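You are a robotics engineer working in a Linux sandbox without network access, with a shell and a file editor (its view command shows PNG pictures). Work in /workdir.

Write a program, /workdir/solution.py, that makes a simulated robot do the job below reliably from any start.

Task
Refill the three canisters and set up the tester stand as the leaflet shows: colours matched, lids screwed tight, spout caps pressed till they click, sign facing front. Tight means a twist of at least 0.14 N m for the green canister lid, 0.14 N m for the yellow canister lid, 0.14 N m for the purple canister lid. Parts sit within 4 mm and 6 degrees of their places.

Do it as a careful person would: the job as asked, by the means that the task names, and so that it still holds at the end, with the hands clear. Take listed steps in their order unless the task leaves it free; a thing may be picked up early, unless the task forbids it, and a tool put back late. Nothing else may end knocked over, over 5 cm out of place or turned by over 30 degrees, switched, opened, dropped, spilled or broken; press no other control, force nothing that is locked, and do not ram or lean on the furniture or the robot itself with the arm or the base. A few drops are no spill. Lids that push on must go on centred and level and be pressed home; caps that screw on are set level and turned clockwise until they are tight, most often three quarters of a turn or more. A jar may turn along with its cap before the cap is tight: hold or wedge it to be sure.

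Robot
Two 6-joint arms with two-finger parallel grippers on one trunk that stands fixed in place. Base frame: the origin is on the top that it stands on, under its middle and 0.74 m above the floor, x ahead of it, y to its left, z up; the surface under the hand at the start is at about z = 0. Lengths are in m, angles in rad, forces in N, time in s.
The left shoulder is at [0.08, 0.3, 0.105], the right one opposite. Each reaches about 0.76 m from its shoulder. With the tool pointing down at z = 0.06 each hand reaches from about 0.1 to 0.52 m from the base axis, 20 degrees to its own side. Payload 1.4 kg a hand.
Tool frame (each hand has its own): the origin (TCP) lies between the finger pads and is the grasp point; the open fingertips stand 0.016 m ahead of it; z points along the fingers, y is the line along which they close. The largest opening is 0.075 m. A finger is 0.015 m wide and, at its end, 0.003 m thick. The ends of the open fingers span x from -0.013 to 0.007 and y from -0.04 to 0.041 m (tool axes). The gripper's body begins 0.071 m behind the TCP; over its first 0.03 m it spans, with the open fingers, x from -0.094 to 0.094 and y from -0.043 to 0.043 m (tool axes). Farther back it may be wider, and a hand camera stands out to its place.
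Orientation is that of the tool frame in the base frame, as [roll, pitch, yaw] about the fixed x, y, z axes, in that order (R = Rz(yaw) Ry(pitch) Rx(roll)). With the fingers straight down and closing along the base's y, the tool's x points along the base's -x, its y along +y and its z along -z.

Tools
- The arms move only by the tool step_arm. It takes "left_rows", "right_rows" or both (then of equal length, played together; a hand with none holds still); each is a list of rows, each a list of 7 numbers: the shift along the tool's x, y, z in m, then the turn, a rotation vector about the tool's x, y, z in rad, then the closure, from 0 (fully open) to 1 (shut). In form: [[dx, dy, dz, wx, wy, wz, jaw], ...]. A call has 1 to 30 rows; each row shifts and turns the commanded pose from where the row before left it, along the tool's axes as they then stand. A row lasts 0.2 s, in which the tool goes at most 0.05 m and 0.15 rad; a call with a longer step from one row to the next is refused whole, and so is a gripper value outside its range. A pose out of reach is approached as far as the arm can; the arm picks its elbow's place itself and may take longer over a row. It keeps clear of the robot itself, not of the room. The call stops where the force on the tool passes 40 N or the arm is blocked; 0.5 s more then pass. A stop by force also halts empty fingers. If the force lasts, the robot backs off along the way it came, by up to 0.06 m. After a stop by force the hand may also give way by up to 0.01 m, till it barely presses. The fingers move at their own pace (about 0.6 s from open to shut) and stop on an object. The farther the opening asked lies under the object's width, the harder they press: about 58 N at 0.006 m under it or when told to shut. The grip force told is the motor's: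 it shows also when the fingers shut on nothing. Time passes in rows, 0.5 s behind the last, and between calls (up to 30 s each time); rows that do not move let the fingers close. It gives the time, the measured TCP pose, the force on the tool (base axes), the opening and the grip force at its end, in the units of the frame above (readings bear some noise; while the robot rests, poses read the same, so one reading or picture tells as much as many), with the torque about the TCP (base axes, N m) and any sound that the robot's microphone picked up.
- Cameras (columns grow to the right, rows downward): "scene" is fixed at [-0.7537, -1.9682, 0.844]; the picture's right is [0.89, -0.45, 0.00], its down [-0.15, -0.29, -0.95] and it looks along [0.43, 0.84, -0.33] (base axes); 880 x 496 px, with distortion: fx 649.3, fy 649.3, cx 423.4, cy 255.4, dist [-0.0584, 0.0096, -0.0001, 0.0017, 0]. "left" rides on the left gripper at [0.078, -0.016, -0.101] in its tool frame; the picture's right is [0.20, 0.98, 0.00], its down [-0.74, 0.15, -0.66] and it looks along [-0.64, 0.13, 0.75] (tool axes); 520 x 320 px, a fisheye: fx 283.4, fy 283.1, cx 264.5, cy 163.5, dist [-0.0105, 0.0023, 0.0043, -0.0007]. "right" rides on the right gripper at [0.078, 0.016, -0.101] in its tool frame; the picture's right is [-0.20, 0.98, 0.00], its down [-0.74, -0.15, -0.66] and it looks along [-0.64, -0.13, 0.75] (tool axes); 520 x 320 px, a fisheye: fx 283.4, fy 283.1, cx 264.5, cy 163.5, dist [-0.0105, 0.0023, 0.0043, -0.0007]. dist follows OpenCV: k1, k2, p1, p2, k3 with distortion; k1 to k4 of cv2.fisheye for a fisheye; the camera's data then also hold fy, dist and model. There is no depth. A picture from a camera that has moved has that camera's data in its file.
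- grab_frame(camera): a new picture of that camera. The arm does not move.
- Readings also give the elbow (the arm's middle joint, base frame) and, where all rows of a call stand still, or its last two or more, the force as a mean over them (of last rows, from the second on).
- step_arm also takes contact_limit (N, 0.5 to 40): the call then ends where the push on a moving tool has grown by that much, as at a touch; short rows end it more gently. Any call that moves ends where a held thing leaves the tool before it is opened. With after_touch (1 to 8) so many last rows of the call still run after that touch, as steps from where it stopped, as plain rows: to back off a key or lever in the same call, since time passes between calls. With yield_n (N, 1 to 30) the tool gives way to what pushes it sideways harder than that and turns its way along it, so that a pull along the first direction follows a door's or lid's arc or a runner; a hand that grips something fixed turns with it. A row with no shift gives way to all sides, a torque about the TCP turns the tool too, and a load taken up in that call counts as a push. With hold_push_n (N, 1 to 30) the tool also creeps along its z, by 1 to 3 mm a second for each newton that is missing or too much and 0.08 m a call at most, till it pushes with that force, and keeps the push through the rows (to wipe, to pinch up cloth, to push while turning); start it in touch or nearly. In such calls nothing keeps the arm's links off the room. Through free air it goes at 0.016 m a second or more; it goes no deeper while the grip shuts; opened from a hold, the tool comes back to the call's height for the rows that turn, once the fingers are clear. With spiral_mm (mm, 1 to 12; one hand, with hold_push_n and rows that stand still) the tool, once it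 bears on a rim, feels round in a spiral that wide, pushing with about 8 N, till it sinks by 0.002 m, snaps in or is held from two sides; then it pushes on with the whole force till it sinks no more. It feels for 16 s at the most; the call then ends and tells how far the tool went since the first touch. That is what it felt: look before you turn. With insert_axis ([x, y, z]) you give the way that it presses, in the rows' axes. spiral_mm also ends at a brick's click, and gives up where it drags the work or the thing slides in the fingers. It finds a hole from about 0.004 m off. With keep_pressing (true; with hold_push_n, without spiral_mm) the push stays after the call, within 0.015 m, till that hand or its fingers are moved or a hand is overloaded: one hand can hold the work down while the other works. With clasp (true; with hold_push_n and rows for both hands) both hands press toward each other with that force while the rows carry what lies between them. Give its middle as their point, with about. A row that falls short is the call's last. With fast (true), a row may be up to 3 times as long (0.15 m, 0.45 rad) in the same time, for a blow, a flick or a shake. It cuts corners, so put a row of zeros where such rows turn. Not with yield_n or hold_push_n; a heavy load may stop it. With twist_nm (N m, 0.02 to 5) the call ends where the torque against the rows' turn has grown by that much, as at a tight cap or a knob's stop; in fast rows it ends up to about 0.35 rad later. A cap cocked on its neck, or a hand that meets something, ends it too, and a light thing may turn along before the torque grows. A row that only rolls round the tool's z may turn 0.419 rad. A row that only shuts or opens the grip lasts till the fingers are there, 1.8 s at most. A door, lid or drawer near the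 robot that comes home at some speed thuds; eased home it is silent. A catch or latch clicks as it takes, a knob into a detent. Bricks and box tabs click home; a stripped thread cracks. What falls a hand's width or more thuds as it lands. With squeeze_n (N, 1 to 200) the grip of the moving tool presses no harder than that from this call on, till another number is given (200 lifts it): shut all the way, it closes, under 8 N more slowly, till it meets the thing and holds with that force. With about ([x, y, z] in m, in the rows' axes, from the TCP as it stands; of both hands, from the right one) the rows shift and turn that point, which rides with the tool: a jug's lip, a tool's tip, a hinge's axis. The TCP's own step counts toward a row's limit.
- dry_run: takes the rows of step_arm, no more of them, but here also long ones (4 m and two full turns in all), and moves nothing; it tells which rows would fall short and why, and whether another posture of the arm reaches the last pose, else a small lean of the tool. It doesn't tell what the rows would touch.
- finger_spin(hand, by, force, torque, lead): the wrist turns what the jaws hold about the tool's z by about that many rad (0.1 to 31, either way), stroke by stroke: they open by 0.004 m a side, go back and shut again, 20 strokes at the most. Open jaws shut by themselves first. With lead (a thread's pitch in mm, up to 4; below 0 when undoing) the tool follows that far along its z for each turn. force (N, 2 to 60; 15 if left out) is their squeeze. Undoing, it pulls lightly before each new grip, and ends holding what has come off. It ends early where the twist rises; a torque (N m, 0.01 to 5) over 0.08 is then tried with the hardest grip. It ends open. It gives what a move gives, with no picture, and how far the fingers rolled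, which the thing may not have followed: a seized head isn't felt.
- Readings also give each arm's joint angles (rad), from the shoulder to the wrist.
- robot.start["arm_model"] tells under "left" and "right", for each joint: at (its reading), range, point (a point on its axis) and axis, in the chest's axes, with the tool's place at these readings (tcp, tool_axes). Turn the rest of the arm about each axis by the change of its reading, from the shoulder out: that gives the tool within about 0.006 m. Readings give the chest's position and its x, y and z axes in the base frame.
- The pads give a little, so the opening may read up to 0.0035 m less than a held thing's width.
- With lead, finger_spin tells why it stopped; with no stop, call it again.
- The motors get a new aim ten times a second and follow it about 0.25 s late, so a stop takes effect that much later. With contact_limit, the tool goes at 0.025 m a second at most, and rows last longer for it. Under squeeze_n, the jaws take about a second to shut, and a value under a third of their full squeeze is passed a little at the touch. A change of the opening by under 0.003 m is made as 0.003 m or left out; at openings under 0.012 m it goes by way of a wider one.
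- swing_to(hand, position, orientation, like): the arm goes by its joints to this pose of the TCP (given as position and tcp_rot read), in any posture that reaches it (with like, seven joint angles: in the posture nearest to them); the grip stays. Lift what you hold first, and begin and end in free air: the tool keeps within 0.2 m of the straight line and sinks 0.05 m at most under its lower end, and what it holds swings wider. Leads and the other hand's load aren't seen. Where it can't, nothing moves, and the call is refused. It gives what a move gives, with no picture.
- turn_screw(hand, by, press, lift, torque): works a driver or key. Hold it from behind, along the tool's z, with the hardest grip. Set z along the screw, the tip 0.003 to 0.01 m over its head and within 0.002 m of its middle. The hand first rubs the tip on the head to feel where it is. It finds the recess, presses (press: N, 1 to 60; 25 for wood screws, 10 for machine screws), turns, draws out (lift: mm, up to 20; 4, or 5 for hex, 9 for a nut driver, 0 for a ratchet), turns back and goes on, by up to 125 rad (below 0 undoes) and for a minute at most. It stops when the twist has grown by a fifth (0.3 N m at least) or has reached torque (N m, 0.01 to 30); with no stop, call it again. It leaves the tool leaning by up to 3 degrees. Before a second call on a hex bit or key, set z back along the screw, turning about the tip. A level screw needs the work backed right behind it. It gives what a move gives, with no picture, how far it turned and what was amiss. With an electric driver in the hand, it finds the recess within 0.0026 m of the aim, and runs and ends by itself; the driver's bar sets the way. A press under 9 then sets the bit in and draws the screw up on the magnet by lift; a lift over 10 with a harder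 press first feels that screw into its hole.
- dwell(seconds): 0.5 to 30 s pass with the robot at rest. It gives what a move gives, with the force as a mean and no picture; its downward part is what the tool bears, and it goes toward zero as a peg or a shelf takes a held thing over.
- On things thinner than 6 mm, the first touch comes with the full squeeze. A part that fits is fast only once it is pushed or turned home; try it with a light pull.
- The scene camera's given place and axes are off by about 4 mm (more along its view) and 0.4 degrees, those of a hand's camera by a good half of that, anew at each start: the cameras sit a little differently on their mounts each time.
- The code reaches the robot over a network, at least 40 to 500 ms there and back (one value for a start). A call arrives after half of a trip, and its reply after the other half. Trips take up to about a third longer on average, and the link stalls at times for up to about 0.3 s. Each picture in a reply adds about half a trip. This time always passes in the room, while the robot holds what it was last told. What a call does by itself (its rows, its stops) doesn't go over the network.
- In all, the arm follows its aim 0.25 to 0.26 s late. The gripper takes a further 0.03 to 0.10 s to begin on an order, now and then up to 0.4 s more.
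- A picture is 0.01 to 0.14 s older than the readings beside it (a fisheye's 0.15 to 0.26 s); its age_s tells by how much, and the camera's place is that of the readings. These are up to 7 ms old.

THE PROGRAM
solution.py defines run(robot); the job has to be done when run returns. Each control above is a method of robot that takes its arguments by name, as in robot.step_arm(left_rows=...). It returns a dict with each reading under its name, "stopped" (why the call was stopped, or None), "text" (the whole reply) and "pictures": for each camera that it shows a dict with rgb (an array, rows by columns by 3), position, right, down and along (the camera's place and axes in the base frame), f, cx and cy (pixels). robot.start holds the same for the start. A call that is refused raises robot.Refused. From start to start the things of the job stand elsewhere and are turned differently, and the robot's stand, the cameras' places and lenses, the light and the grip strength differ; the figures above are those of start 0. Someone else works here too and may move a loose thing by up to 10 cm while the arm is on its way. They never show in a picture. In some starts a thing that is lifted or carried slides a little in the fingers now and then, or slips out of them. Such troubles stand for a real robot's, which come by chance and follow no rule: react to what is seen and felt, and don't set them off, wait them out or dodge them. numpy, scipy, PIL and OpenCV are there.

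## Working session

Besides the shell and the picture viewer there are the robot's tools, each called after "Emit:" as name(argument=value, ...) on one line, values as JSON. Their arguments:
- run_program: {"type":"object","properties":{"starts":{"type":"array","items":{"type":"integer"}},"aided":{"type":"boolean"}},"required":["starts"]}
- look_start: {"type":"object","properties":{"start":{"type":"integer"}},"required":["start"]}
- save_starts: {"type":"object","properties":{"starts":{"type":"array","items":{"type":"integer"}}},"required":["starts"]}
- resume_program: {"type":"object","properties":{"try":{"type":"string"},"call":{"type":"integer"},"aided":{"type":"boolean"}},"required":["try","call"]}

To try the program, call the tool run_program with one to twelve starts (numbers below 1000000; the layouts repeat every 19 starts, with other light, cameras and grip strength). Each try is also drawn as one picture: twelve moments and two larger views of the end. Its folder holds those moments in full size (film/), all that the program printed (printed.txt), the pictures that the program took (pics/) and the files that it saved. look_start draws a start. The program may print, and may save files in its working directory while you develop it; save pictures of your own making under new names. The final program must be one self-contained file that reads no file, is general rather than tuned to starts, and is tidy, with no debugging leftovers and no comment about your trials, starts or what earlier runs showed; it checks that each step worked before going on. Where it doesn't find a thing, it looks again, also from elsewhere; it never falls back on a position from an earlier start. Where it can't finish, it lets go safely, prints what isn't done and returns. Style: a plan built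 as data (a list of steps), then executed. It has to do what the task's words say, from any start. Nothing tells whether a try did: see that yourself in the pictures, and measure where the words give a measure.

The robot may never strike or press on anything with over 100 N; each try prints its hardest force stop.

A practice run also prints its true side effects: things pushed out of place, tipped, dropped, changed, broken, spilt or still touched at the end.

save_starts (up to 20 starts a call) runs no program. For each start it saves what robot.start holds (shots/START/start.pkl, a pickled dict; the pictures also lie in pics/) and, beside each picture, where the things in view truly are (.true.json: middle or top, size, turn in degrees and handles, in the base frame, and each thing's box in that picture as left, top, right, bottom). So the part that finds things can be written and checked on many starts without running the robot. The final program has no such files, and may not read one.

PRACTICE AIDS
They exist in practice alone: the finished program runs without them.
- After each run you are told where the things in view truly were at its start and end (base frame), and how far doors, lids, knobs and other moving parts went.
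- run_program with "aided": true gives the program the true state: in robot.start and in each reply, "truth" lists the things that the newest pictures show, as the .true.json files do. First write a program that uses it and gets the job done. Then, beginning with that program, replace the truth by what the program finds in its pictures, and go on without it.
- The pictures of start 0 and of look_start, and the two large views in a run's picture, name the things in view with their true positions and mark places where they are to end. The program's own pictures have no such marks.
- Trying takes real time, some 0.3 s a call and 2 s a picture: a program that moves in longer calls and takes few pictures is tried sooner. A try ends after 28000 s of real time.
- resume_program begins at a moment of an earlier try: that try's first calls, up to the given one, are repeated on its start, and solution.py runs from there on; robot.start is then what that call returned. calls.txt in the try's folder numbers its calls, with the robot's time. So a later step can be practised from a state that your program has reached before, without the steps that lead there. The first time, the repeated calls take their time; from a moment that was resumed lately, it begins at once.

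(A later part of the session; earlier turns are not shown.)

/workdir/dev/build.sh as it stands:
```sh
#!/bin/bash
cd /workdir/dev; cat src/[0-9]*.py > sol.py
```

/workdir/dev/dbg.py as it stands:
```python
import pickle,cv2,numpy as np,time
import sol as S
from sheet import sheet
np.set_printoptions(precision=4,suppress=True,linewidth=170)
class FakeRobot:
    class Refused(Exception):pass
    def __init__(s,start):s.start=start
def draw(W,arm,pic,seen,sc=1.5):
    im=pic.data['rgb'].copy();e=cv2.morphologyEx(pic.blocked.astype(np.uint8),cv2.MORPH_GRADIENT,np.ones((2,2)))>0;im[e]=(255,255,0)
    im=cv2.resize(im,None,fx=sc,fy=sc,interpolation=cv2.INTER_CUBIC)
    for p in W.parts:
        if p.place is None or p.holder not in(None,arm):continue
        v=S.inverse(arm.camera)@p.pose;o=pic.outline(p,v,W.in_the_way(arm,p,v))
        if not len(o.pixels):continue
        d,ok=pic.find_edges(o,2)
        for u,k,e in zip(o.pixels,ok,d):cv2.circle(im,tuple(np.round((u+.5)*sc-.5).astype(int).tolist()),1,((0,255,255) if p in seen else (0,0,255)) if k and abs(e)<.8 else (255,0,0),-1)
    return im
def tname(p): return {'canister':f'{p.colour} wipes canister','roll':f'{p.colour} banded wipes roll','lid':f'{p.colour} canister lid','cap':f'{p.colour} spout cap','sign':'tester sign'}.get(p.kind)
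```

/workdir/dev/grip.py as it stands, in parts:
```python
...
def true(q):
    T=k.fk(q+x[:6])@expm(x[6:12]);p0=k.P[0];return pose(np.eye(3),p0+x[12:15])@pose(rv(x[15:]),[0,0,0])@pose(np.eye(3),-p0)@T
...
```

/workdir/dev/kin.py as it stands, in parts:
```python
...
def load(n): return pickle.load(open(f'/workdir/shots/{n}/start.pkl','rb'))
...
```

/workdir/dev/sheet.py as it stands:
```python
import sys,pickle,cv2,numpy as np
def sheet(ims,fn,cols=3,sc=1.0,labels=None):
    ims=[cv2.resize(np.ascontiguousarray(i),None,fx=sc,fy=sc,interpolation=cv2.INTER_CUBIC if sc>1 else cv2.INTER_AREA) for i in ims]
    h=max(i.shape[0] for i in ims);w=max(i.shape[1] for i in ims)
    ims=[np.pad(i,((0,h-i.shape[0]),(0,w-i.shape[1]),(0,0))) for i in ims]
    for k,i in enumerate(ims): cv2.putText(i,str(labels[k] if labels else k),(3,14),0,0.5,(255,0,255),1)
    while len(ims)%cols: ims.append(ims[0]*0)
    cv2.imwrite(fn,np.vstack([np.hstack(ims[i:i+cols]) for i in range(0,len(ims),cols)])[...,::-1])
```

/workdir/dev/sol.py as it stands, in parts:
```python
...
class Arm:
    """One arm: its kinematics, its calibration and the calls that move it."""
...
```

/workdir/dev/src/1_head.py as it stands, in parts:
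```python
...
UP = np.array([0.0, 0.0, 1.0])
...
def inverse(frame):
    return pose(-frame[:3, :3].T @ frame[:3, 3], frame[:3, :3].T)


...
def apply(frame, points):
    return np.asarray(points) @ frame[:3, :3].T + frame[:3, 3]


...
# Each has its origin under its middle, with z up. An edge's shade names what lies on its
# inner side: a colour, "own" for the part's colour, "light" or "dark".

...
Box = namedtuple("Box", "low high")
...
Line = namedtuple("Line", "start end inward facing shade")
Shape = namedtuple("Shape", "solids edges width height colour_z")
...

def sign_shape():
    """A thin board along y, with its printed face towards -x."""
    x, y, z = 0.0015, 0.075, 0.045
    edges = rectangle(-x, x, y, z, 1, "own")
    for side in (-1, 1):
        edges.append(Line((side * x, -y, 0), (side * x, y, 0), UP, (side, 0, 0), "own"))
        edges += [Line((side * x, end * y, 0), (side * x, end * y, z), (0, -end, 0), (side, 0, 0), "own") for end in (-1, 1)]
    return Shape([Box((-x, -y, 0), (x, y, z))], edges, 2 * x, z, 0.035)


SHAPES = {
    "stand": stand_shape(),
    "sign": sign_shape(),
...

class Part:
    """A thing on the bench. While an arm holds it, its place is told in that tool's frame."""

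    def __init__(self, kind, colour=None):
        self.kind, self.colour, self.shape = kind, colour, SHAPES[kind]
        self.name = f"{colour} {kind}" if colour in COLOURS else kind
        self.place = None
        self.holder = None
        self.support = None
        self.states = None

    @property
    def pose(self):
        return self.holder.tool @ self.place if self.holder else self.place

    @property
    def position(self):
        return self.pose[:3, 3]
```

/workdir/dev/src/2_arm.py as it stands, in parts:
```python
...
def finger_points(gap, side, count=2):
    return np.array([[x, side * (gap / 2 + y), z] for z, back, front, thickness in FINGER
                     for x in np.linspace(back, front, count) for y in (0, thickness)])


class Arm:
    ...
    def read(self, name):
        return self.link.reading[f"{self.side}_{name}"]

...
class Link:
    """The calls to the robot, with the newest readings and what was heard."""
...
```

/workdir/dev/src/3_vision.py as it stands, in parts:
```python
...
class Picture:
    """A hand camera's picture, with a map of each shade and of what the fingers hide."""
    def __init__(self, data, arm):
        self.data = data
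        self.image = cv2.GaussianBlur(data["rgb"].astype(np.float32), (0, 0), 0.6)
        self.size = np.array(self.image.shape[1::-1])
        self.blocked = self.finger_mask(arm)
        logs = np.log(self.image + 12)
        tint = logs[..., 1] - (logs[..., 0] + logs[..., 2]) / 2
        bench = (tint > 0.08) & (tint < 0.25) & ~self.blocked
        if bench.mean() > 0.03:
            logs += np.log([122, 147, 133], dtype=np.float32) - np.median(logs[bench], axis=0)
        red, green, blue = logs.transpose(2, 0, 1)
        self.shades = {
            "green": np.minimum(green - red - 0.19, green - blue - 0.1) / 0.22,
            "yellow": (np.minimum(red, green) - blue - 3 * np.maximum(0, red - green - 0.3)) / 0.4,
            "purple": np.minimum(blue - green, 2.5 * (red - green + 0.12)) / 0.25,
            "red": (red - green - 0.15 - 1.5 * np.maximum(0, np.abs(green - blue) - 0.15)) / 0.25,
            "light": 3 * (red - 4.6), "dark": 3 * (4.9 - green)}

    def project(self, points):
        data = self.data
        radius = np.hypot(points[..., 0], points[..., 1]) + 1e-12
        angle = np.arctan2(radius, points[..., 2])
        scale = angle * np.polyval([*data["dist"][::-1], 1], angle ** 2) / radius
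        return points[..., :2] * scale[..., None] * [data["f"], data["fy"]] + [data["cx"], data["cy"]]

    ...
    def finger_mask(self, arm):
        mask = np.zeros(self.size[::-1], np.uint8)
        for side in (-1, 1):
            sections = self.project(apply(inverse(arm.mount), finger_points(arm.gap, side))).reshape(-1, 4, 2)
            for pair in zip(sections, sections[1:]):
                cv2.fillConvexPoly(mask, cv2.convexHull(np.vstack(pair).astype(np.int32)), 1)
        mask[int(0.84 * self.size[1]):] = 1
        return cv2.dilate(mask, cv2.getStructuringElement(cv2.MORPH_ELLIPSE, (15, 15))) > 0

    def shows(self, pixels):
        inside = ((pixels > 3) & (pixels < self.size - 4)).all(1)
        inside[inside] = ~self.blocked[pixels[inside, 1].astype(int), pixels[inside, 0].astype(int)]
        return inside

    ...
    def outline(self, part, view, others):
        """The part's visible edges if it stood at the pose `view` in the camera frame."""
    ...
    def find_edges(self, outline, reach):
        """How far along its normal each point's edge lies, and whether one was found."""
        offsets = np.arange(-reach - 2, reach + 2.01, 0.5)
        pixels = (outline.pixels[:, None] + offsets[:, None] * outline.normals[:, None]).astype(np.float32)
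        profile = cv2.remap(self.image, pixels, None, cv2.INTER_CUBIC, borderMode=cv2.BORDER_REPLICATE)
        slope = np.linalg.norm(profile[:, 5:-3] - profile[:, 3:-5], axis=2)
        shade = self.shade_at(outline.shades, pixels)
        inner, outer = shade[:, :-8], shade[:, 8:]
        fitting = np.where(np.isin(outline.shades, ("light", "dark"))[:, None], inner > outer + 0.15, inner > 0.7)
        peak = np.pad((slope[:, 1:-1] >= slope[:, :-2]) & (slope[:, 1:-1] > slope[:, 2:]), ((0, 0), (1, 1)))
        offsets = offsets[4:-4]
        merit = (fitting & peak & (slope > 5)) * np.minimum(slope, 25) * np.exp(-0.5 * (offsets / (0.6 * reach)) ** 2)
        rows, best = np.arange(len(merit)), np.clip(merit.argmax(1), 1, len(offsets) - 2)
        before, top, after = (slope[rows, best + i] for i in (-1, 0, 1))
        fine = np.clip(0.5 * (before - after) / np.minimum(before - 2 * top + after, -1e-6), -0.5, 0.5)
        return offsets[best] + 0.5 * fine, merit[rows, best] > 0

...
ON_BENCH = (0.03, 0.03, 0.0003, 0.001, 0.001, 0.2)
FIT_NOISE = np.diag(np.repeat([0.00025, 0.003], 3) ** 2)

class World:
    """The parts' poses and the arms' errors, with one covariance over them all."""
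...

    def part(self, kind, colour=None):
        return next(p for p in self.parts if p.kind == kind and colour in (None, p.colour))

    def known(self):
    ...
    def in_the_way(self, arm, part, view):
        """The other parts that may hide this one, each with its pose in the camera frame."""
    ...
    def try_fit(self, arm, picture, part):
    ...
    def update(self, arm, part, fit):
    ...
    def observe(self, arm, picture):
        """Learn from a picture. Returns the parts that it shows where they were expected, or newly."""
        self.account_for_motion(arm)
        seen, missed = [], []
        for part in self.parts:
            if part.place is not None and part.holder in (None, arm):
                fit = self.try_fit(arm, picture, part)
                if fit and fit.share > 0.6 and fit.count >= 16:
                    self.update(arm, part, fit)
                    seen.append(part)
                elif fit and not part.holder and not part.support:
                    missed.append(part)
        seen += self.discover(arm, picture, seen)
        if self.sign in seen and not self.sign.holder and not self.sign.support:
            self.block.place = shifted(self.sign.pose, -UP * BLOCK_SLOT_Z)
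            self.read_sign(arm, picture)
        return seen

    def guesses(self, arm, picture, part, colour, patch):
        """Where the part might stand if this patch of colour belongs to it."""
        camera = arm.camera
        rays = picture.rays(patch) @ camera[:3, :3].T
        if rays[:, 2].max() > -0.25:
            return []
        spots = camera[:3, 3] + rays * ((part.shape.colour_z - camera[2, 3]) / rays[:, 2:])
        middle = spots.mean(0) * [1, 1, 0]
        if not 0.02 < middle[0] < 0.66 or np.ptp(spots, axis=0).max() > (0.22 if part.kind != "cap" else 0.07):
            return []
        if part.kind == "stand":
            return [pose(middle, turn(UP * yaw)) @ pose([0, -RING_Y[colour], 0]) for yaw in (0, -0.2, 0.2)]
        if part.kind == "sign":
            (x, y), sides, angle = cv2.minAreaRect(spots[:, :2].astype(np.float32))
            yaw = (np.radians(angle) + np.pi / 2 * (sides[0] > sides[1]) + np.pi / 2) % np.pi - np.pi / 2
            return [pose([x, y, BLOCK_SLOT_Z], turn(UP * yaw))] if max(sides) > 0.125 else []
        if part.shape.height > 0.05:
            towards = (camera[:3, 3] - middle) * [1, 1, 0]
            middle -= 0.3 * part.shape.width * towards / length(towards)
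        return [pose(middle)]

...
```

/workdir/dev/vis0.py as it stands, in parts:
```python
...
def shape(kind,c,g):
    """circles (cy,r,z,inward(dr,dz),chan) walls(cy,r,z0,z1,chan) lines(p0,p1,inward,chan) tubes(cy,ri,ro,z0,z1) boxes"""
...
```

```bash
cd /workdir; ls start0/pics runs runs/004_start5; cat start0/pics/000_scene.true.json 2>/dev/null | head -50; python3 -c "
import pickle
s=pickle.load(open('shots/5/start.pkl','rb'))
print(s.keys())
print(s['text'] if 'text' in s else '')
print(s['arm_model'])
"; ls shots/5 shots/5/pics; cat dev/bot.py
```

```text
runs:
002_start1
003_start5
004_start5
005_start5
006_start5
006_start9

runs/004_start5:
calls.txt
film
film.png
log.pkl
pics
printed.txt
solution.py

start0/pics:
000_left.json
000_left.png
000_right.json
000_right.png
000_scene.json
000_scene.png
dict_keys(['stopped', 'text', 'time', 'left_position', 'left_tcp_rot', 'left_contact_force', 'left_wrist_torque', 'left_finger_gap', 'left_grip_force', 'left_joint angles', 'left_elbow', 'right_position', 'right_tcp_rot', 'right_contact_force', 'right_wrist_torque', 'right_finger_gap', 'right_grip_force', 'right_joint angles', 'right_elbow', 'chest position', 'chest axes', 'pictures', 'arm_model'])
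time: 0.0
left_position: [0.3973, 0.2955, 0.1225]
left_tcp_rot: [-3.135, -0.005, -3.141]
left_contact_force: [0.2, -0.9, -1.0]
left_wrist_torque: [0.01, 0.05, -0.04]
left_finger_gap: 0.0749
left_grip_force: 0.1
left_joint angles: [0.009, 0.433, 0.0, 1.306, 1.407, 1.564, 0.009]
left_elbow: [0.191, 0.2992, 0.345]
right_position: [0.3966, -0.2961, 0.1243]
right_tcp_rot: [3.136, -0.019, 3.136]
right_contact_force: [-0.3, 0.0, 0.0]
right_wrist_torque: [0.02, -0.02, 0.01]
right_finger_gap: 0.0749
right_grip_force: 0.2
right_joint angles: [0.007, 0.445, 0.0, 1.286, 1.429, 1.564, 0.012]
right_elbow: [0.1941, -0.2989, 0.343]
chest position: [0.0001, -0.0, 0.1051]
chest axes: [[1.0, 0.0, 0.0], [0.0, 1.0, 0.0], [0.0, 0.0, 1.0]]
{'left': {'at': [0.00873, 0.43337, 0.0, 1.30638, 1.40656, 1.56382, 0.00908], 'range': [[-2.58309, 3.01942], [-1.53589, 2.05949], [0.0, 0.0], [0.03491, 3.05433], [-1.53589, 1.53589], [0.03491, 3.10669], [-2.05949, 2.05949]], 'point': [[0.06, 0.3, -0.0409], [0.08, 0.2998, 0.0], [0.08, 0.2998, 0.0], [0.1909, 0.2988, 0.2396], [0.4425, 0.2966, 0.2576], [0.4816, 0.2963, 0.1834], [0.4419, 0.2964, 0.1483]], 'axis': [[0.0, 0.0, -1.0], [0.0088, 1.0, 0.0], [0.0, 0.0, 0.0], [0.0088, 1.0, 0.0], [0.0088, 1.0, 0.0], [1.0, -0.0088, -0.0046], [0.0047, 0.0069, 1.0]], 'slides': [False, False, False, False, False, False, False], 'tcp': [0.3973, 0.2955, 0.0175], 'tool_axes': [[-1.0, -0.0003, 0.0047], [-0.0003, 1.0, -0.0069], [-0.0047, -0.0069, -1.0]]}, 'right': {'at': [0.00733, 0.44454, 0.0, 1.28596, 1.42995, 1.56469, 0.01187], 'range': [[-2.58309, 3.01942], [-1.53589, 2.05949], [0.0, 0.0], [0.03491, 3.05433], [-1.53589, 1.53589], [0.03491, 3.10669], [-2.05949, 2.05949]], 'point': [[0.06, -0.3, -0.0409], [0.08, -0.2998, 0.0], [0.08, -0.2998, 0.0], [0.1935, -0.299, 0.2384], [0.4449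, -0.2972, 0.2587], [0.483, -0.2969, 0.1839], [0.4429, -0.297, 0.1494]], 'axis': [[0.0, 0.0, 1.0], [-0.0073, 1.0, 0.0], [0.0, 0.0, 0.0], [-0.0073, 1.0, 0.0], [-0.0073, 1.0, 0.0], [-0.9998, -0.0073, 0.0188], [-0.0188, 0.0061, -0.9998]], 'slides': [False, False, False, False, False, False, False], 'tcp': [0.3964, -0.296, 0.0192], 'tool_axes': [[-0.9998, 0.0046, 0.0189], [0.0047, 1.0, 0.006], [-0.0188, 0.0061, -0.9998]]}}
shots/5:
pics
start.pkl

shots/5/pics:
000_left.json
000_left.png
000_left.true.json
000_right.json
000_right.png
000_right.true.json
000_scene.json
000_scene.png
000_scene.true.json
from kin import *
import pickle,time
np.set_printoptions(precision=4,suppress=True,linewidth=170)
class Bot:
    def __init__(s,robot):
        s.robot=robot;s.r=robot.start;s.log=[]
        st=robot.start if 'arm_model' in robot.start else load(0)
        s.k={a:Kin(st,a) for a in('left','right')};s.jaw={a:(0. if s.r[a+'_finger_gap']>0.074 else 1.) for a in s.k}
        s.log.append(('start',robot.start))
    def q(s,a): return np.array(s.r[a+'_joint angles'])[J]
    def T(s,a): return read_pose(s.r,a)
    def rows(s,a,rows,**kw):
        for i in range(0,len(rows),30):
            s.r=s.robot.step_arm(**{a+'_rows':[list(map(float,x)) for x in rows[i:i+30]]},**kw)
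            if s.r['stopped']: print('STOP',s.r['stopped']);break
        return s.r
    def mk(s,a,Ts):
        o=[]
        for A,B in zip(Ts,Ts[1:]):
            D=inv(A)@B;o.append(np.r_[D[:3,3],logr(D[:3,:3]),s.jaw[a]])
        return o
    def goq(s,a,q1):
        q0=s.q(a);q1=np.array(q1,float);n=1
        while True:
            rows=s.mk(a,[s.k[a].fk(q0+(q1-q0)*i/n) for i in range(n+1)])
            if all(np.linalg.norm(r[:3])<0.048 and np.linalg.norm(r[3:6])<0.145 for r in rows):break
            n+=1
        return s.rows(a,rows)
    def line(s,a,T,step=0.04,**kw):
        T0=s.T(a);w=logr(T[:3,:3]@T0[:3,:3].T);d=T[:3,3]-T0[:3,3]
        n=int(max(np.linalg.norm(d)/step,np.linalg.norm(w)/0.14))+1
        return s.rows(a,s.mk(a,[pose(rv(w*i/n)@T0[:3,:3],T0[:3,3]+d*i/n) for i in range(n+1)]),**kw)
    def go(s,a,T):
        q=s.k[a].ik(T,s.q(a))
        if q is None: print('no ik',a,T[:3,3]);return False
        s.goq(a,q);return True
    def pic(s,a,tag=''):
        r=s.robot.grab_frame(camera=a)
        s.log.append((tag,a,{k:v for k,v in s.r.items() if k not in('pictures','truth')},r['pictures'][a],r.get('truth')));return r
    def say(s,a,tag=''):
        r=s.r;print(tag,r['time'],r[a+'_position'],r[a+'_tcp_rot'],'F',r[a+'_contact_force'],'M',r[a+'_wrist_torque'],'gap',r[a+'_finger_gap'],r[a+'_grip_force'],{k:v for k,v in r.items() if not k.startswith(('left_','right_','chest','time','text','pictures','truth','left joints','right joints')) and v})
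    def save(s): pickle.dump(s.log,open('log.pkl','wb'))
```

View /workdir/start0/pics/000_scene.png

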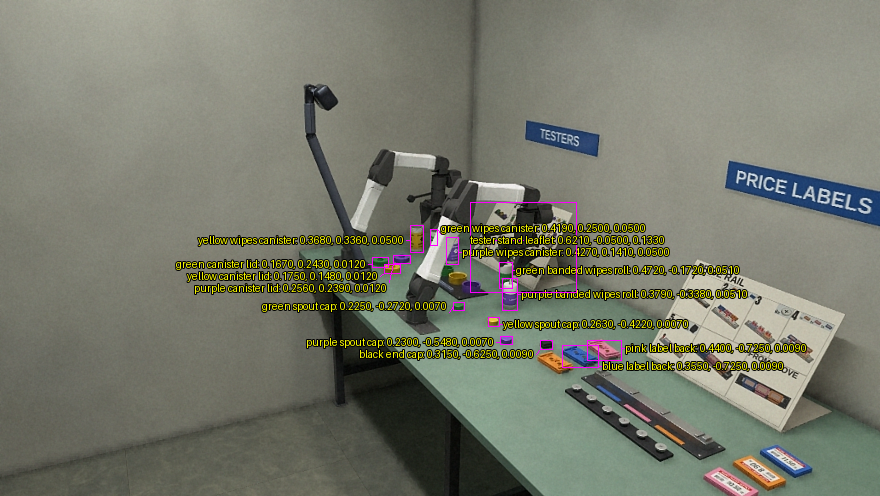

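View /workdir/pics/a.png

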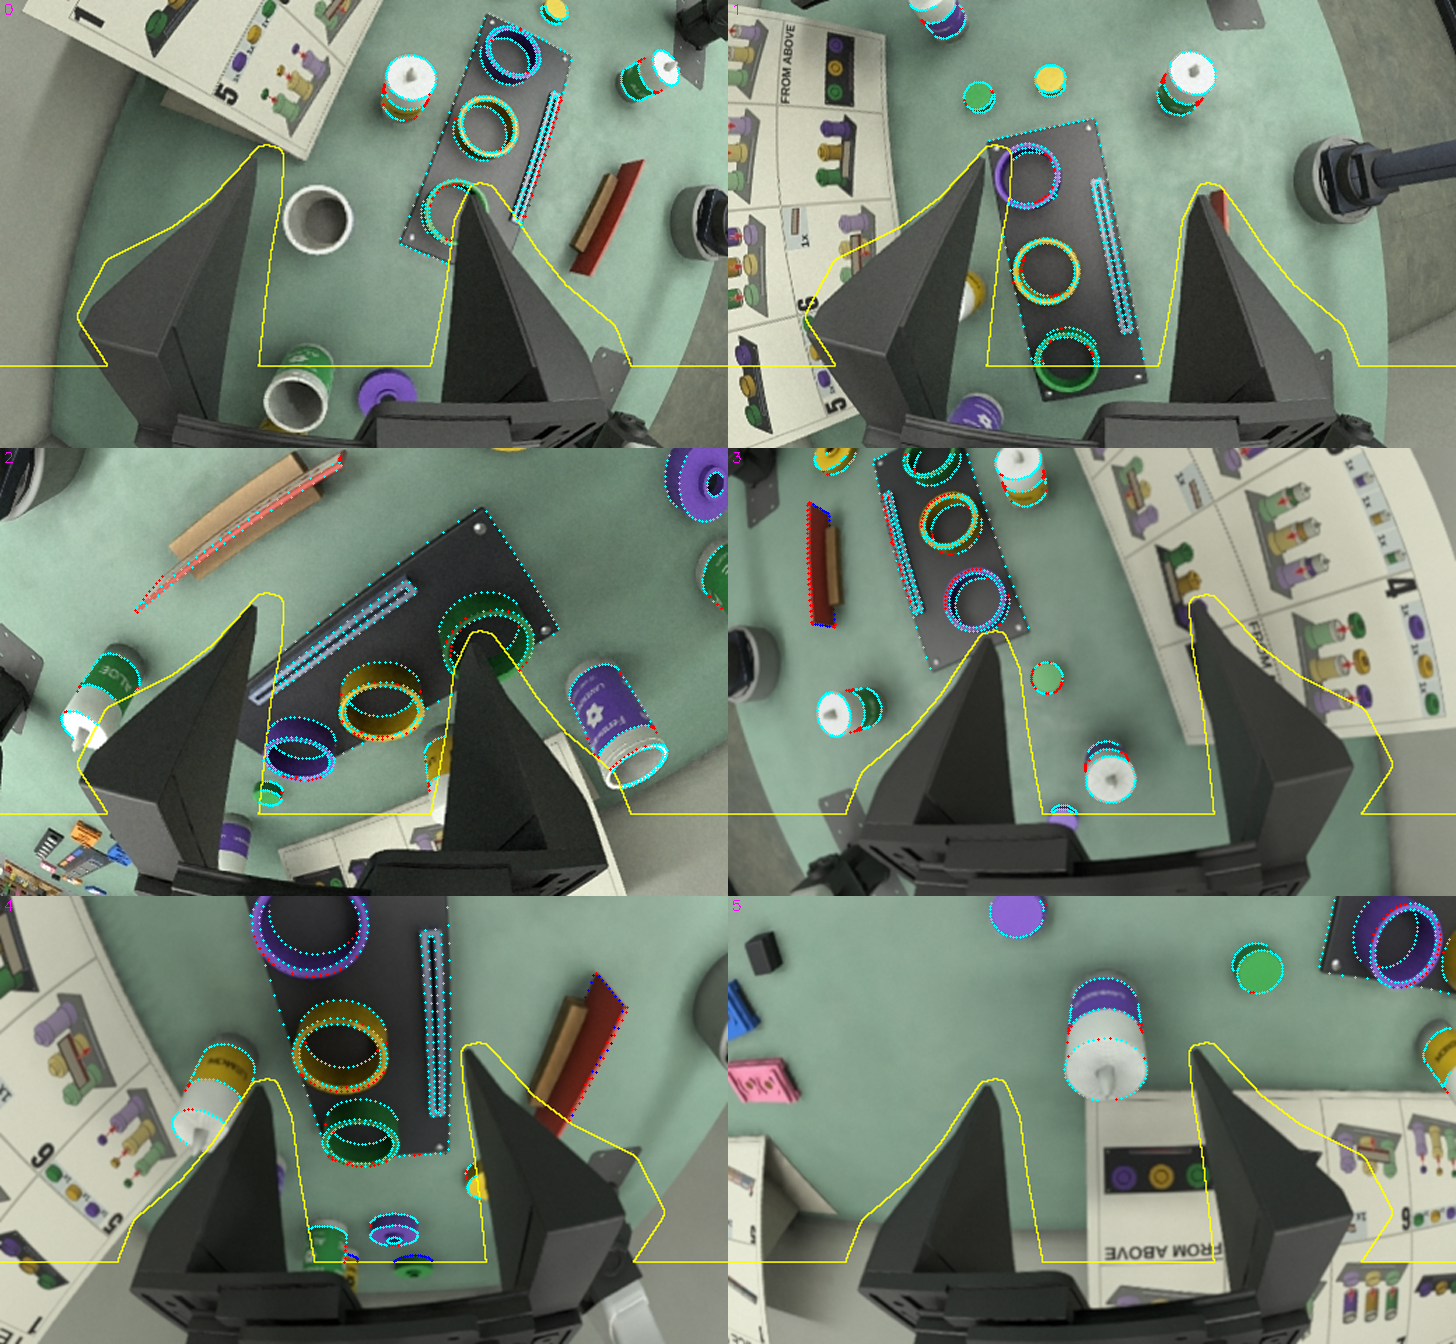

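```bash
cd /workdir/dev; cat > t2.py <<'E'
from dbg import *
L=pickle.load(open('../runs/004_start5/log.pkl','rb'));st=L[0][1];L=L[1:]
link=S.Link(FakeRobot(st));arms=[S.Arm(link,s) for s in('left','right')];W=S.World(arms);A={a.side:a for a in arms}
ims=[]
for rep in range(2):
  for i,l in enumerate(L):
    link.reading.update(l[2]);a=A[l[1]];pic=S.Picture(l[3],a);seen=W.observe(a,pic)
    if rep and W.sign.place is not None:
        v=S.inverse(a.camera)@W.sign.pose;o=pic.outline(W.sign,v,W.in_the_way(a,W.sign,v))
        if len(o.pixels)>40:
            f=W.try_fit(a,pic,W.sign);print(i,len(o.pixels),f and (round(f.share,2),f.count))
            c=o.pixels.mean(0).astype(int);im=np.pad(l[3]['rgb'],((80,80),(80,80),(0,0)))[c[1]:c[1]+160,c[0]:c[0]+160];im=cv2.resize(im,None,fx=3,fy=3,interpolation=cv2.INTER_CUBIC)
            d,ok=pic.find_edges(o,2)
            for u,k,e in zip(o.pixels,ok,d):cv2.circle(im,tuple(np.round((u-c+80+.5)*3-.5).astype(int).tolist()),1,(0,255,255) if k and abs(e)<.8 else (0,0,255),-1)
            ims.append(im)
sheet(ims[:12],'../pics/a.png',4)
E
python3 t2.py
```

```text
0 77 (np.float64(0.29), 22)
11 55 (np.float64(0.71), 39)
14 66 (np.float64(0.82), 54)
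16 77 (np.float64(0.43), 33)
17 66 (np.float64(0.35), 23)
18 74 (np.float64(0.36), 27)
19 64 (np.float64(0.7), 45)
26 48 (np.float64(0.52), 25)
```

View /workdir/pics/a.png

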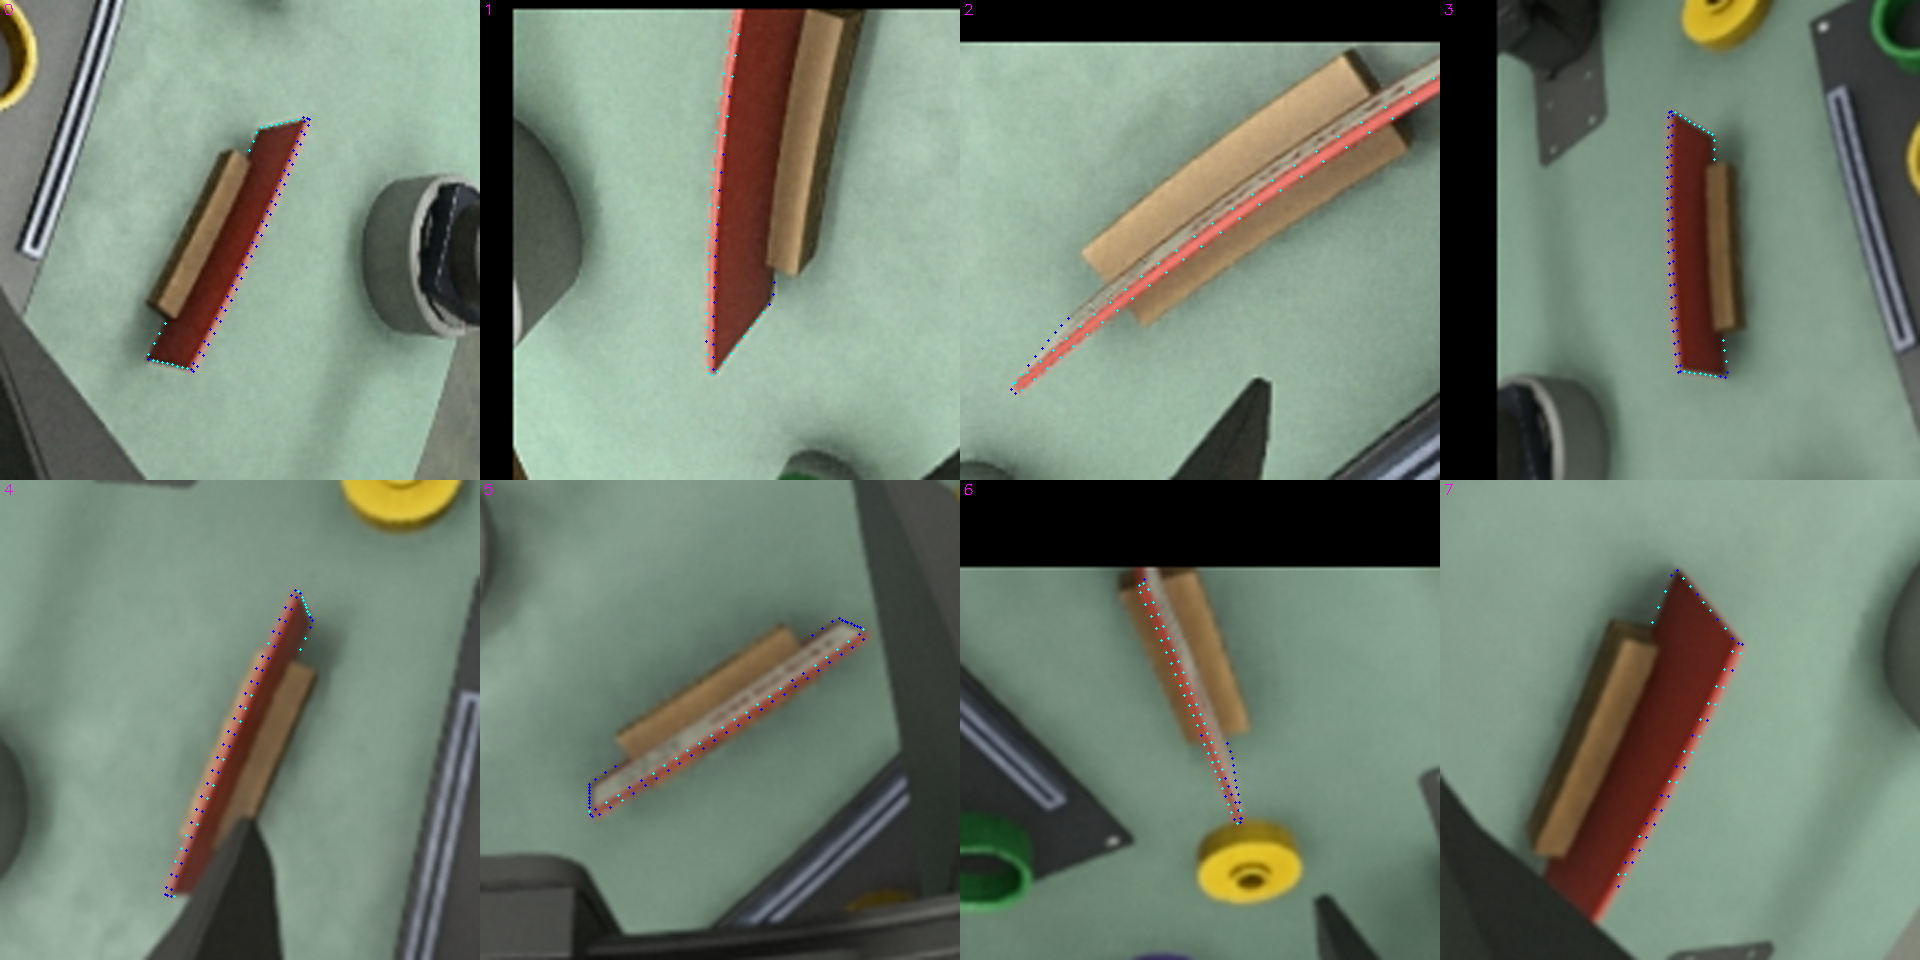

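```bash
cd /workdir/dev; cat > lay.py <<'E'
import json,glob,numpy as np
def truth(s):
    T={}
    for f in glob.glob(f'/workdir/shots/{s}/pics/*.true.json'):
        d=json.load(open(f))
        for t in (d if isinstance(d,list) else d.get('things',d.get('truth'))):T[t['name']]=t
    return T
if __name__=='__main__':
    print(json.dumps(truth(5)['tester stand leaflet']),json.dumps(truth(5)['tester sign']))
    for s in range(19):
        T=truth(s);l=T.get('tester stand leaflet')
        def c(n):
            t=T.get(n);return '(%4d,%4d)'%tuple(np.array(t['centre'][:2])*1e3) if t else '(    ?    )'
        print(s,c('tester stand leaflet'),l and [l[k] for k in l if k in('size','turn_deg','turn')],'can',*[c(k+' wipes canister') for k in('green','yellow','purple')],'roll',*[c(k+' banded wipes roll') for k in('green','yellow','purple')],c('black end cap'))
E
python3 lay.py
```

```text
{"name": "tester stand leaflet", "centre": [0.589, -0.08, 0.133], "size": [0.42, 0.193, 0.265], "yaw": -91.0, "tilt": 0, "foot_top_z": [0.0, 0.265], "box": [-54, 85, 143, 439]} {"name": "tester sign", "centre": [0.167, 0.059, 0.028], "size": [0.15, 0.003, 0.045], "yaw": -100.0, "tilt": 0, "foot_top_z": [0.005, 0.05]}
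0 ( 621, -50) [[0.42, 0.193, 0.265]] can ( 419, 250) ( 368, 336) ( 427, 141) roll ( 472,-172) (    ?    ) ( 379,-338) ( 315,-625)
1 ( 625,-104) [[0.42, 0.193, 0.265]] can ( 412, 124) ( 524, 185) ( 451,  -6) roll ( 178,-292) ( 125,-513) ( 454,-195) (    ?    )
2 ( 573,-142) [[0.42, 0.193, 0.265]] can ( 405, 139) ( 497, 226) ( 395,  44) roll ( 181,-502) ( 252,-671) ( 172,-310) (    ?    )
3 ( 595,-143) [[0.42, 0.193, 0.265]] can ( 452, 226) ( 418, 368) ( 399, 128) roll ( 199,-396) ( 432,-244) ( 130, -84) ( 315,-625)
4 ( 607, 106) [[0.42, 0.193, 0.265]] can ( 431, 330) ( 407, 424) ( 449, 220) roll ( 366,-369) ( 503,-402) ( 417,-138) ( 315,-525)
5 ( 589, -80) [[0.42, 0.193, 0.265]] can ( 415, 334) ( 414, 424) ( 452, 180) roll ( 168,-121) ( 426,  36) ( 401,-269) ( 315,-525)
6 (    ?    ) None can ( 531, 343) ( 408, 517) ( 399, 294) roll ( 500,-331) ( 344,-207) ( 145,   5) ( 315,-475)
7 (    ?    ) None can ( 410, 639) ( 404, 751) ( 377, 539) roll (  96,  89) ( 224,   5) ( 183, 202) ( 315,-225)
8 ( 585, -27) [[0.42, 0.193, 0.265]] can ( 488, 295) ( 485, 416) ( 371, 273) roll ( 468,-355) ( 373,-414) ( 284,-442) ( 315,-525)
9 ( 600,  47) [[0.42, 0.193, 0.265]] can ( 383, 354) ( 409, 438) ( 432, 267) roll ( 422,-210) ( 435,-122) ( 200,-113) ( 315,-525)
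10 ( 625,-153) [[0.42, 0.193, 0.265]] can ( 398, 127) ( 499, 116) ( 453,  26) roll ( 394,-399) ( 450, -71) ( 120,-473) (    ?    )
11 ( 614,  68) [[0.42, 0.193, 0.265]] can ( 386, 323) ( 483, 381) ( 447, 195) roll ( 156,-168) ( 436,  65) ( 443,-192) ( 315,-525)
12 ( 571,-131) [[0.42, 0.193, 0.265]] can ( 514, 208) ( 482, 325) ( 423, 177) roll ( 426,-232) ( 504,-480) (  90,-101) ( 315,-625)
13 ( 606,-142) [[0.42, 0.193, 0.265]] can ( 462, 223) ( 523, 312) ( 415, 126) roll ( 438,-188) ( 444, -27) ( 163,-202) ( 315,-625)
14 ( 587, 115) [[0.42, 0.193, 0.265]] can ( 371, 333) ( 425, 418) ( 420, 247) roll ( 161,-310) ( 345,-289) ( 512,-256) ( 315,-525)
15 (    ?    ) None can ( 511, 215) ( 509, 359) ( 370, 203) roll ( 159,-283) ( 471,-383) ( 192,-151) ( 315,-575)
16 ( 571,  50) [[0.42, 0.193, 0.265]] can ( 475, 359) ( 410, 502) ( 378, 325) roll ( 165, -62) ( 114,  32) ( 313,-384) ( 315,-475)
17 ( 620,-109) [[0.42, 0.193, 0.265]] can ( 510, 155) ( 389, 271) ( 401, 157) roll (  86,-103) ( 523,-401) ( 455,-167) ( 315,-625)
18 ( 582, 242) [[0.42, 0.193, 0.265]] can ( 404, 440) ( 514, 537) ( 388, 333) roll ( 271,-239) ( 459,-138) ( 104, -80) ( 315,-425)
```

```bash
cd /workdir/dev; cat > t3.py <<'E'
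from dbg import *
ims=[]
for side in('left','right'):
  for s in (0,1,2,4,5,6,8,9,10,11):
    st=pickle.load(open(f'../shots/{s}/start.pkl','rb'));link=S.Link(FakeRobot(st));a=S.Arm(link,side);pic=S.Picture(st['pictures'][side],a)
    im=cv2.resize(st['pictures'][side]['rgb'],None,fx=1,fy=1).copy()
    im=np.clip(im*1.5,0,255).astype(np.uint8)
    for sd in(-1,1):
        for u in pic.project(S.apply(S.inverse(a.mount),S.finger_points(a.gap,sd))):cv2.circle(im,tuple(np.round(u).astype(int).tolist()),1,(255,0,0),-1)
    ims.append(im[80:300,80:450]);print(side,s,a.mount[:3,3],a.mount[:3,2],pic.data['cx'],pic.data['cy'])
sheet(ims,'../pics/a.png',5)
E
python3 t3.py
```

```text
left 0 [ 0.0787 -0.0146 -0.1   ] [-0.6426  0.1331  0.7546] 264.5 163.5
left 1 [ 0.0758 -0.0156 -0.0997] [-0.6434  0.1341  0.7537] 264.5 163.5
left 2 [ 0.0782 -0.0146 -0.1002] [-0.6427  0.1343  0.7542] 264.5 163.5
left 4 [ 0.0768 -0.0147 -0.0998] [-0.6436  0.1327  0.7538] 264.5 163.5
left 5 [ 0.0774 -0.0182 -0.0998] [-0.6438  0.1326  0.7536] 264.5 163.5
left 6 [ 0.0804 -0.0156 -0.0998] [-0.642   0.1334  0.755 ] 264.5 163.5
left 8 [ 0.0759 -0.0159 -0.0997] [-0.6428  0.1318  0.7546] 264.5 163.5
left 9 [ 0.0772 -0.0153 -0.1   ] [-0.6428  0.133   0.7544] 264.5 163.5
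left 10 [ 0.08   -0.0176 -0.0997] [-0.6422  0.1339  0.7547] 264.5 163.5
left 11 [ 0.0795 -0.0144 -0.0997] [-0.6433  0.134   0.7538] 264.5 163.5
right 0 [ 0.0781  0.0155 -0.1007] [-0.6427 -0.1335  0.7544] 264.5 163.5
right 1 [ 0.0788  0.0159 -0.1011] [-0.6428 -0.1322  0.7545] 264.5 163.5
right 2 [ 0.0782  0.0156 -0.101 ] [-0.6429 -0.1314  0.7546] 264.5 163.5
right 4 [ 0.0786  0.0159 -0.101 ] [-0.6425 -0.1341  0.7544] 264.5 163.5
right 5 [ 0.0787  0.0169 -0.1007] [-0.644  -0.1329  0.7534] 264.5 163.5
right 6 [ 0.0778  0.016  -0.1009] [-0.6428 -0.1333  0.7543] 264.5 163.5
right 8 [ 0.0788  0.0164 -0.1009] [-0.6427 -0.1338  0.7543] 264.5 163.5
right 9 [ 0.0787  0.0161 -0.101 ] [-0.6422 -0.133   0.7549] 264.5 163.5
right 10 [ 0.0773  0.0164 -0.101 ] [-0.6423 -0.1319  0.755 ] 264.5 163.5
right 11 [ 0.0777  0.0155 -0.1008] [-0.643  -0.1329  0.7543] 264.5 163.5
```

View /workdir/pics/a.png

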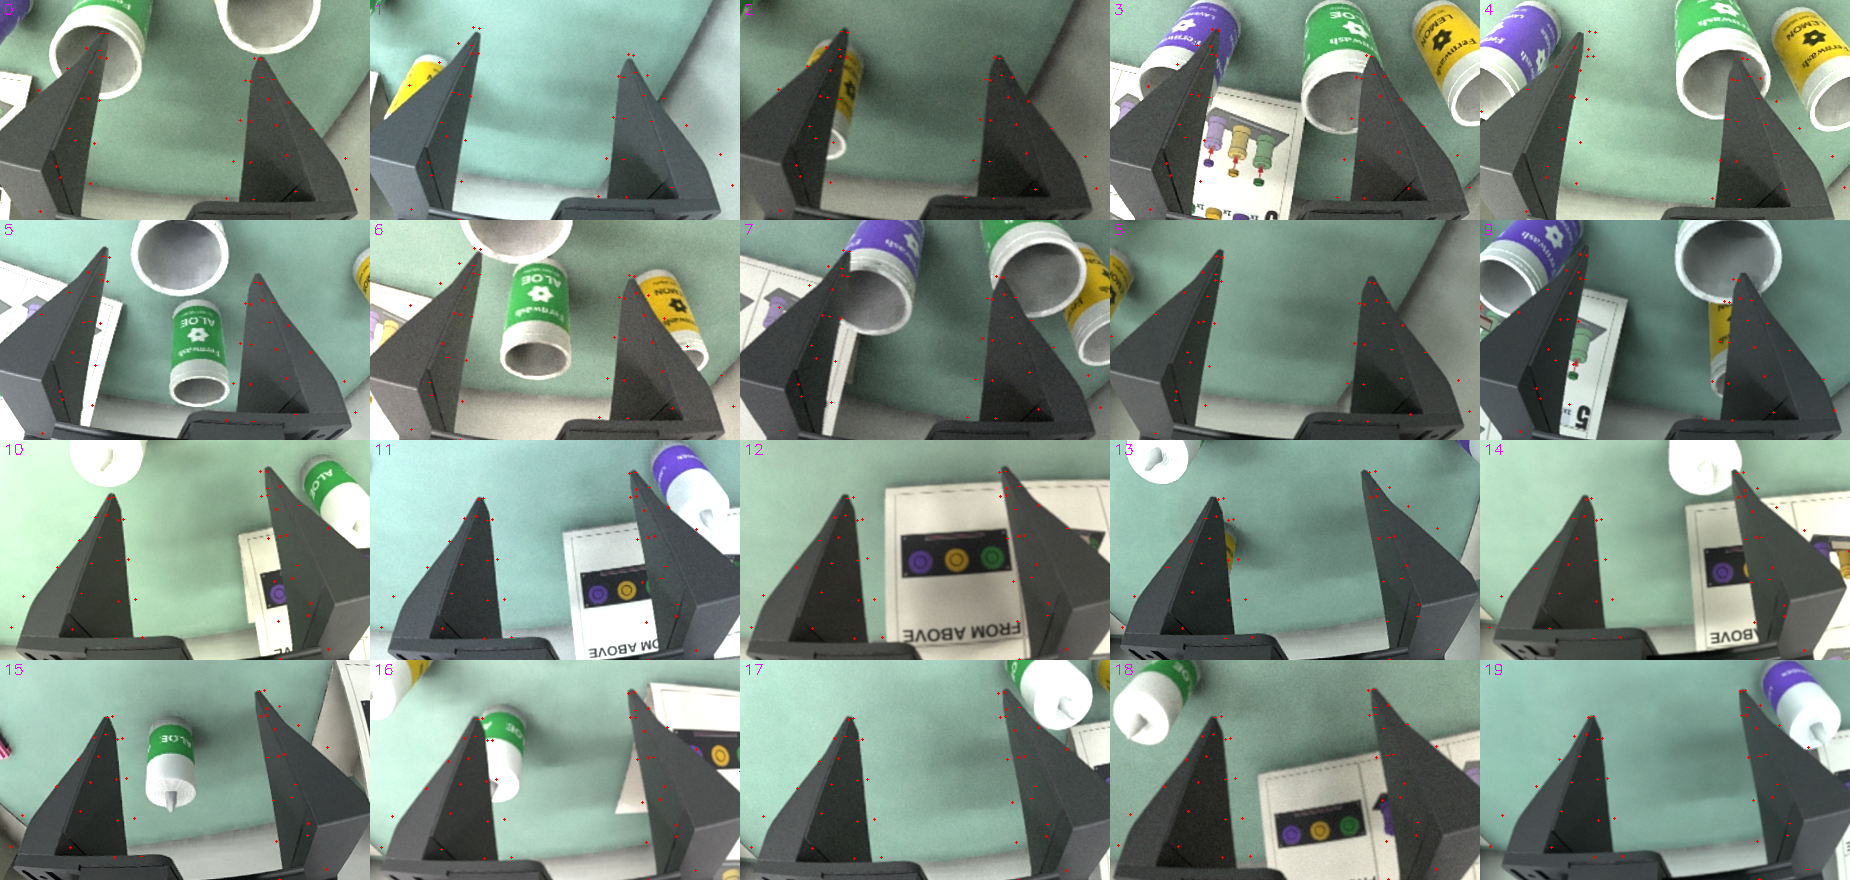

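```bash
cd /workdir/dev; python3 - <<'E'
import re
p='src/1_head.py';s=open(p).read()
old=s[s.index('def sign_shape'):s.index('SHAPES = {')]
new='''def sign_shape():
    """A thin red board along y, with its printed face towards -x."""
    x, y, z = 0.0015, 0.075, 0.045
    edges = [Line((-x, -y, z), (-x, y, z), (1, 0, 0), UP, "own"), Line((x, -y, z), (x, y, z), (-1, 0, 0), (-1, 0, 0), "own")]
    edges += [Line((-x, end, z), (x, end, z), (0, -np.sign(end), 0), (-1, 0, 0), "own") for end in (-y, y)]
    for side, shade in ((1, "own"), (-1, "any")):
        edges.append(Line((side * x, -y, 0), (side * x, y, 0), UP, (side, 0, 0), shade))
        edges += [Line((side * x, end, 0), (side * x, end, z), (0, -np.sign(end), 0), (side, 0, 0), shade) for end in (-y, y)]
    return Shape([Box((-x, -y, 0), (x, y, z))], edges, 2 * x, z, 0.035)


'''
s=s.replace(old,new)
s=s.replace('"own" for the part\'s colour, "light" or "dark".','"own" for the part\'s colour, "light", "dark" or "any".')
s=s.replace('''class Part:''','''def surface_points(solid):
    if isinstance(solid, Box):
        return np.array(list(itertools.product(*map(np.linspace, solid.low, solid.high, (2, 9, 3)))))
    angles = np.linspace(0, 2 * np.pi, 10, endpoint=False)
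    return np.array([[radius * np.cos(a), solid.y + radius * np.sin(a), z] for z in np.linspace(solid.bottom, solid.top, 4)
                     for radius, a in [(0, 0), *itertools.product([solid.outer], angles)]])


class Part:''')
open(p,'w').write(s)
p='src/3_vision.py';s=open(p).read()
s=s.replace('''"light": 3 * (red - 4.6), "dark": 3 * (4.9 - green)}''','''"light": 3 * (red - 4.6), "dark": 3 * (4.9 - green), "any": np.ones_like(red)}
        self.bench = (np.abs(green - red - 0.186) < 0.07) & (np.abs(green - blue - 0.1) < 0.06) & (green > 4.3)''')
s=s.replace('''        slope = np.linalg.norm(profile[:, 5:-3]''','''        profile[outline.shades == "red"] @= np.array([[1, 0, 0], [-1, 0, 0], [0, 0, 0]], np.float32)
        slope = np.linalg.norm(profile[:, 5:-3]''')
s=s.replace('(15, 15)','(11, 11)')
s=s.replace('''        seen, missed = [], []''','''        self.map_bench(arm, picture)
        seen = []''').replace('''                elif fit and not part.holder and not part.support:
                    missed.append(part)
''','')
s=s.replace('''FIT_NOISE =''','''CELL = 0.01
GRID = np.stack(np.meshgrid(np.arange(0, 0.72, CELL), np.arange(-1, 1.1, CELL), [0.0], indexing="ij"), -1)[:, :, 0]
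FIT_NOISE =''')
s=s.replace('''** 2)

    def part(self''','''** 2)
        self.bare = np.zeros(GRID.shape[:2], bool)

    def part(self''')
s=s.replace('''    def guesses(self''','''    def map_bench(self, arm, picture):
        """Note the cells of the grid where bare bench shows."""
        camera = arm.camera
        steep = np.linalg.norm(GRID - camera[:3, 3], axis=2) < 1.6 * camera[2, 3]
        pixels = picture.project(apply(inverse(camera), GRID[steep]))
        shown = picture.shows(pixels)
        shown[shown] = picture.bench[pixels[shown, 1].astype(int), pixels[shown, 0].astype(int)]
        self.bare[steep] |= shown

    def guesses(self''')
open(p,'w').write(s.rstrip()+'\n\n\n')
E
./build.sh; python3 t2.py; cat >> t2.py <<'E'
cv2.imwrite('../pics/b.png',cv2.resize((W.bare[::-1,::-1]*255).astype(np.uint8),None,fx=5,fy=5,interpolation=cv2.INTER_NEAREST))
E
python3 t2.py >/dev/null; python3 -c "import numpy,scipy,cv2,sys;print(numpy.__version__,scipy.__version__,cv2.__version__,sys.version)"
```

```text
0 49 (np.float64(0.96), 47)
14 66 (np.float64(0.88), 59)
16 49 (np.float64(0.92), 45)
18 76 (np.float64(0.58), 44)
19 64 (np.float64(0.77), 49)
2.3.5 1.16.1 4.12.0 3.13.15 (main, Aug  5 2026, 12:25:43) [GCC 15.3.0]
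```

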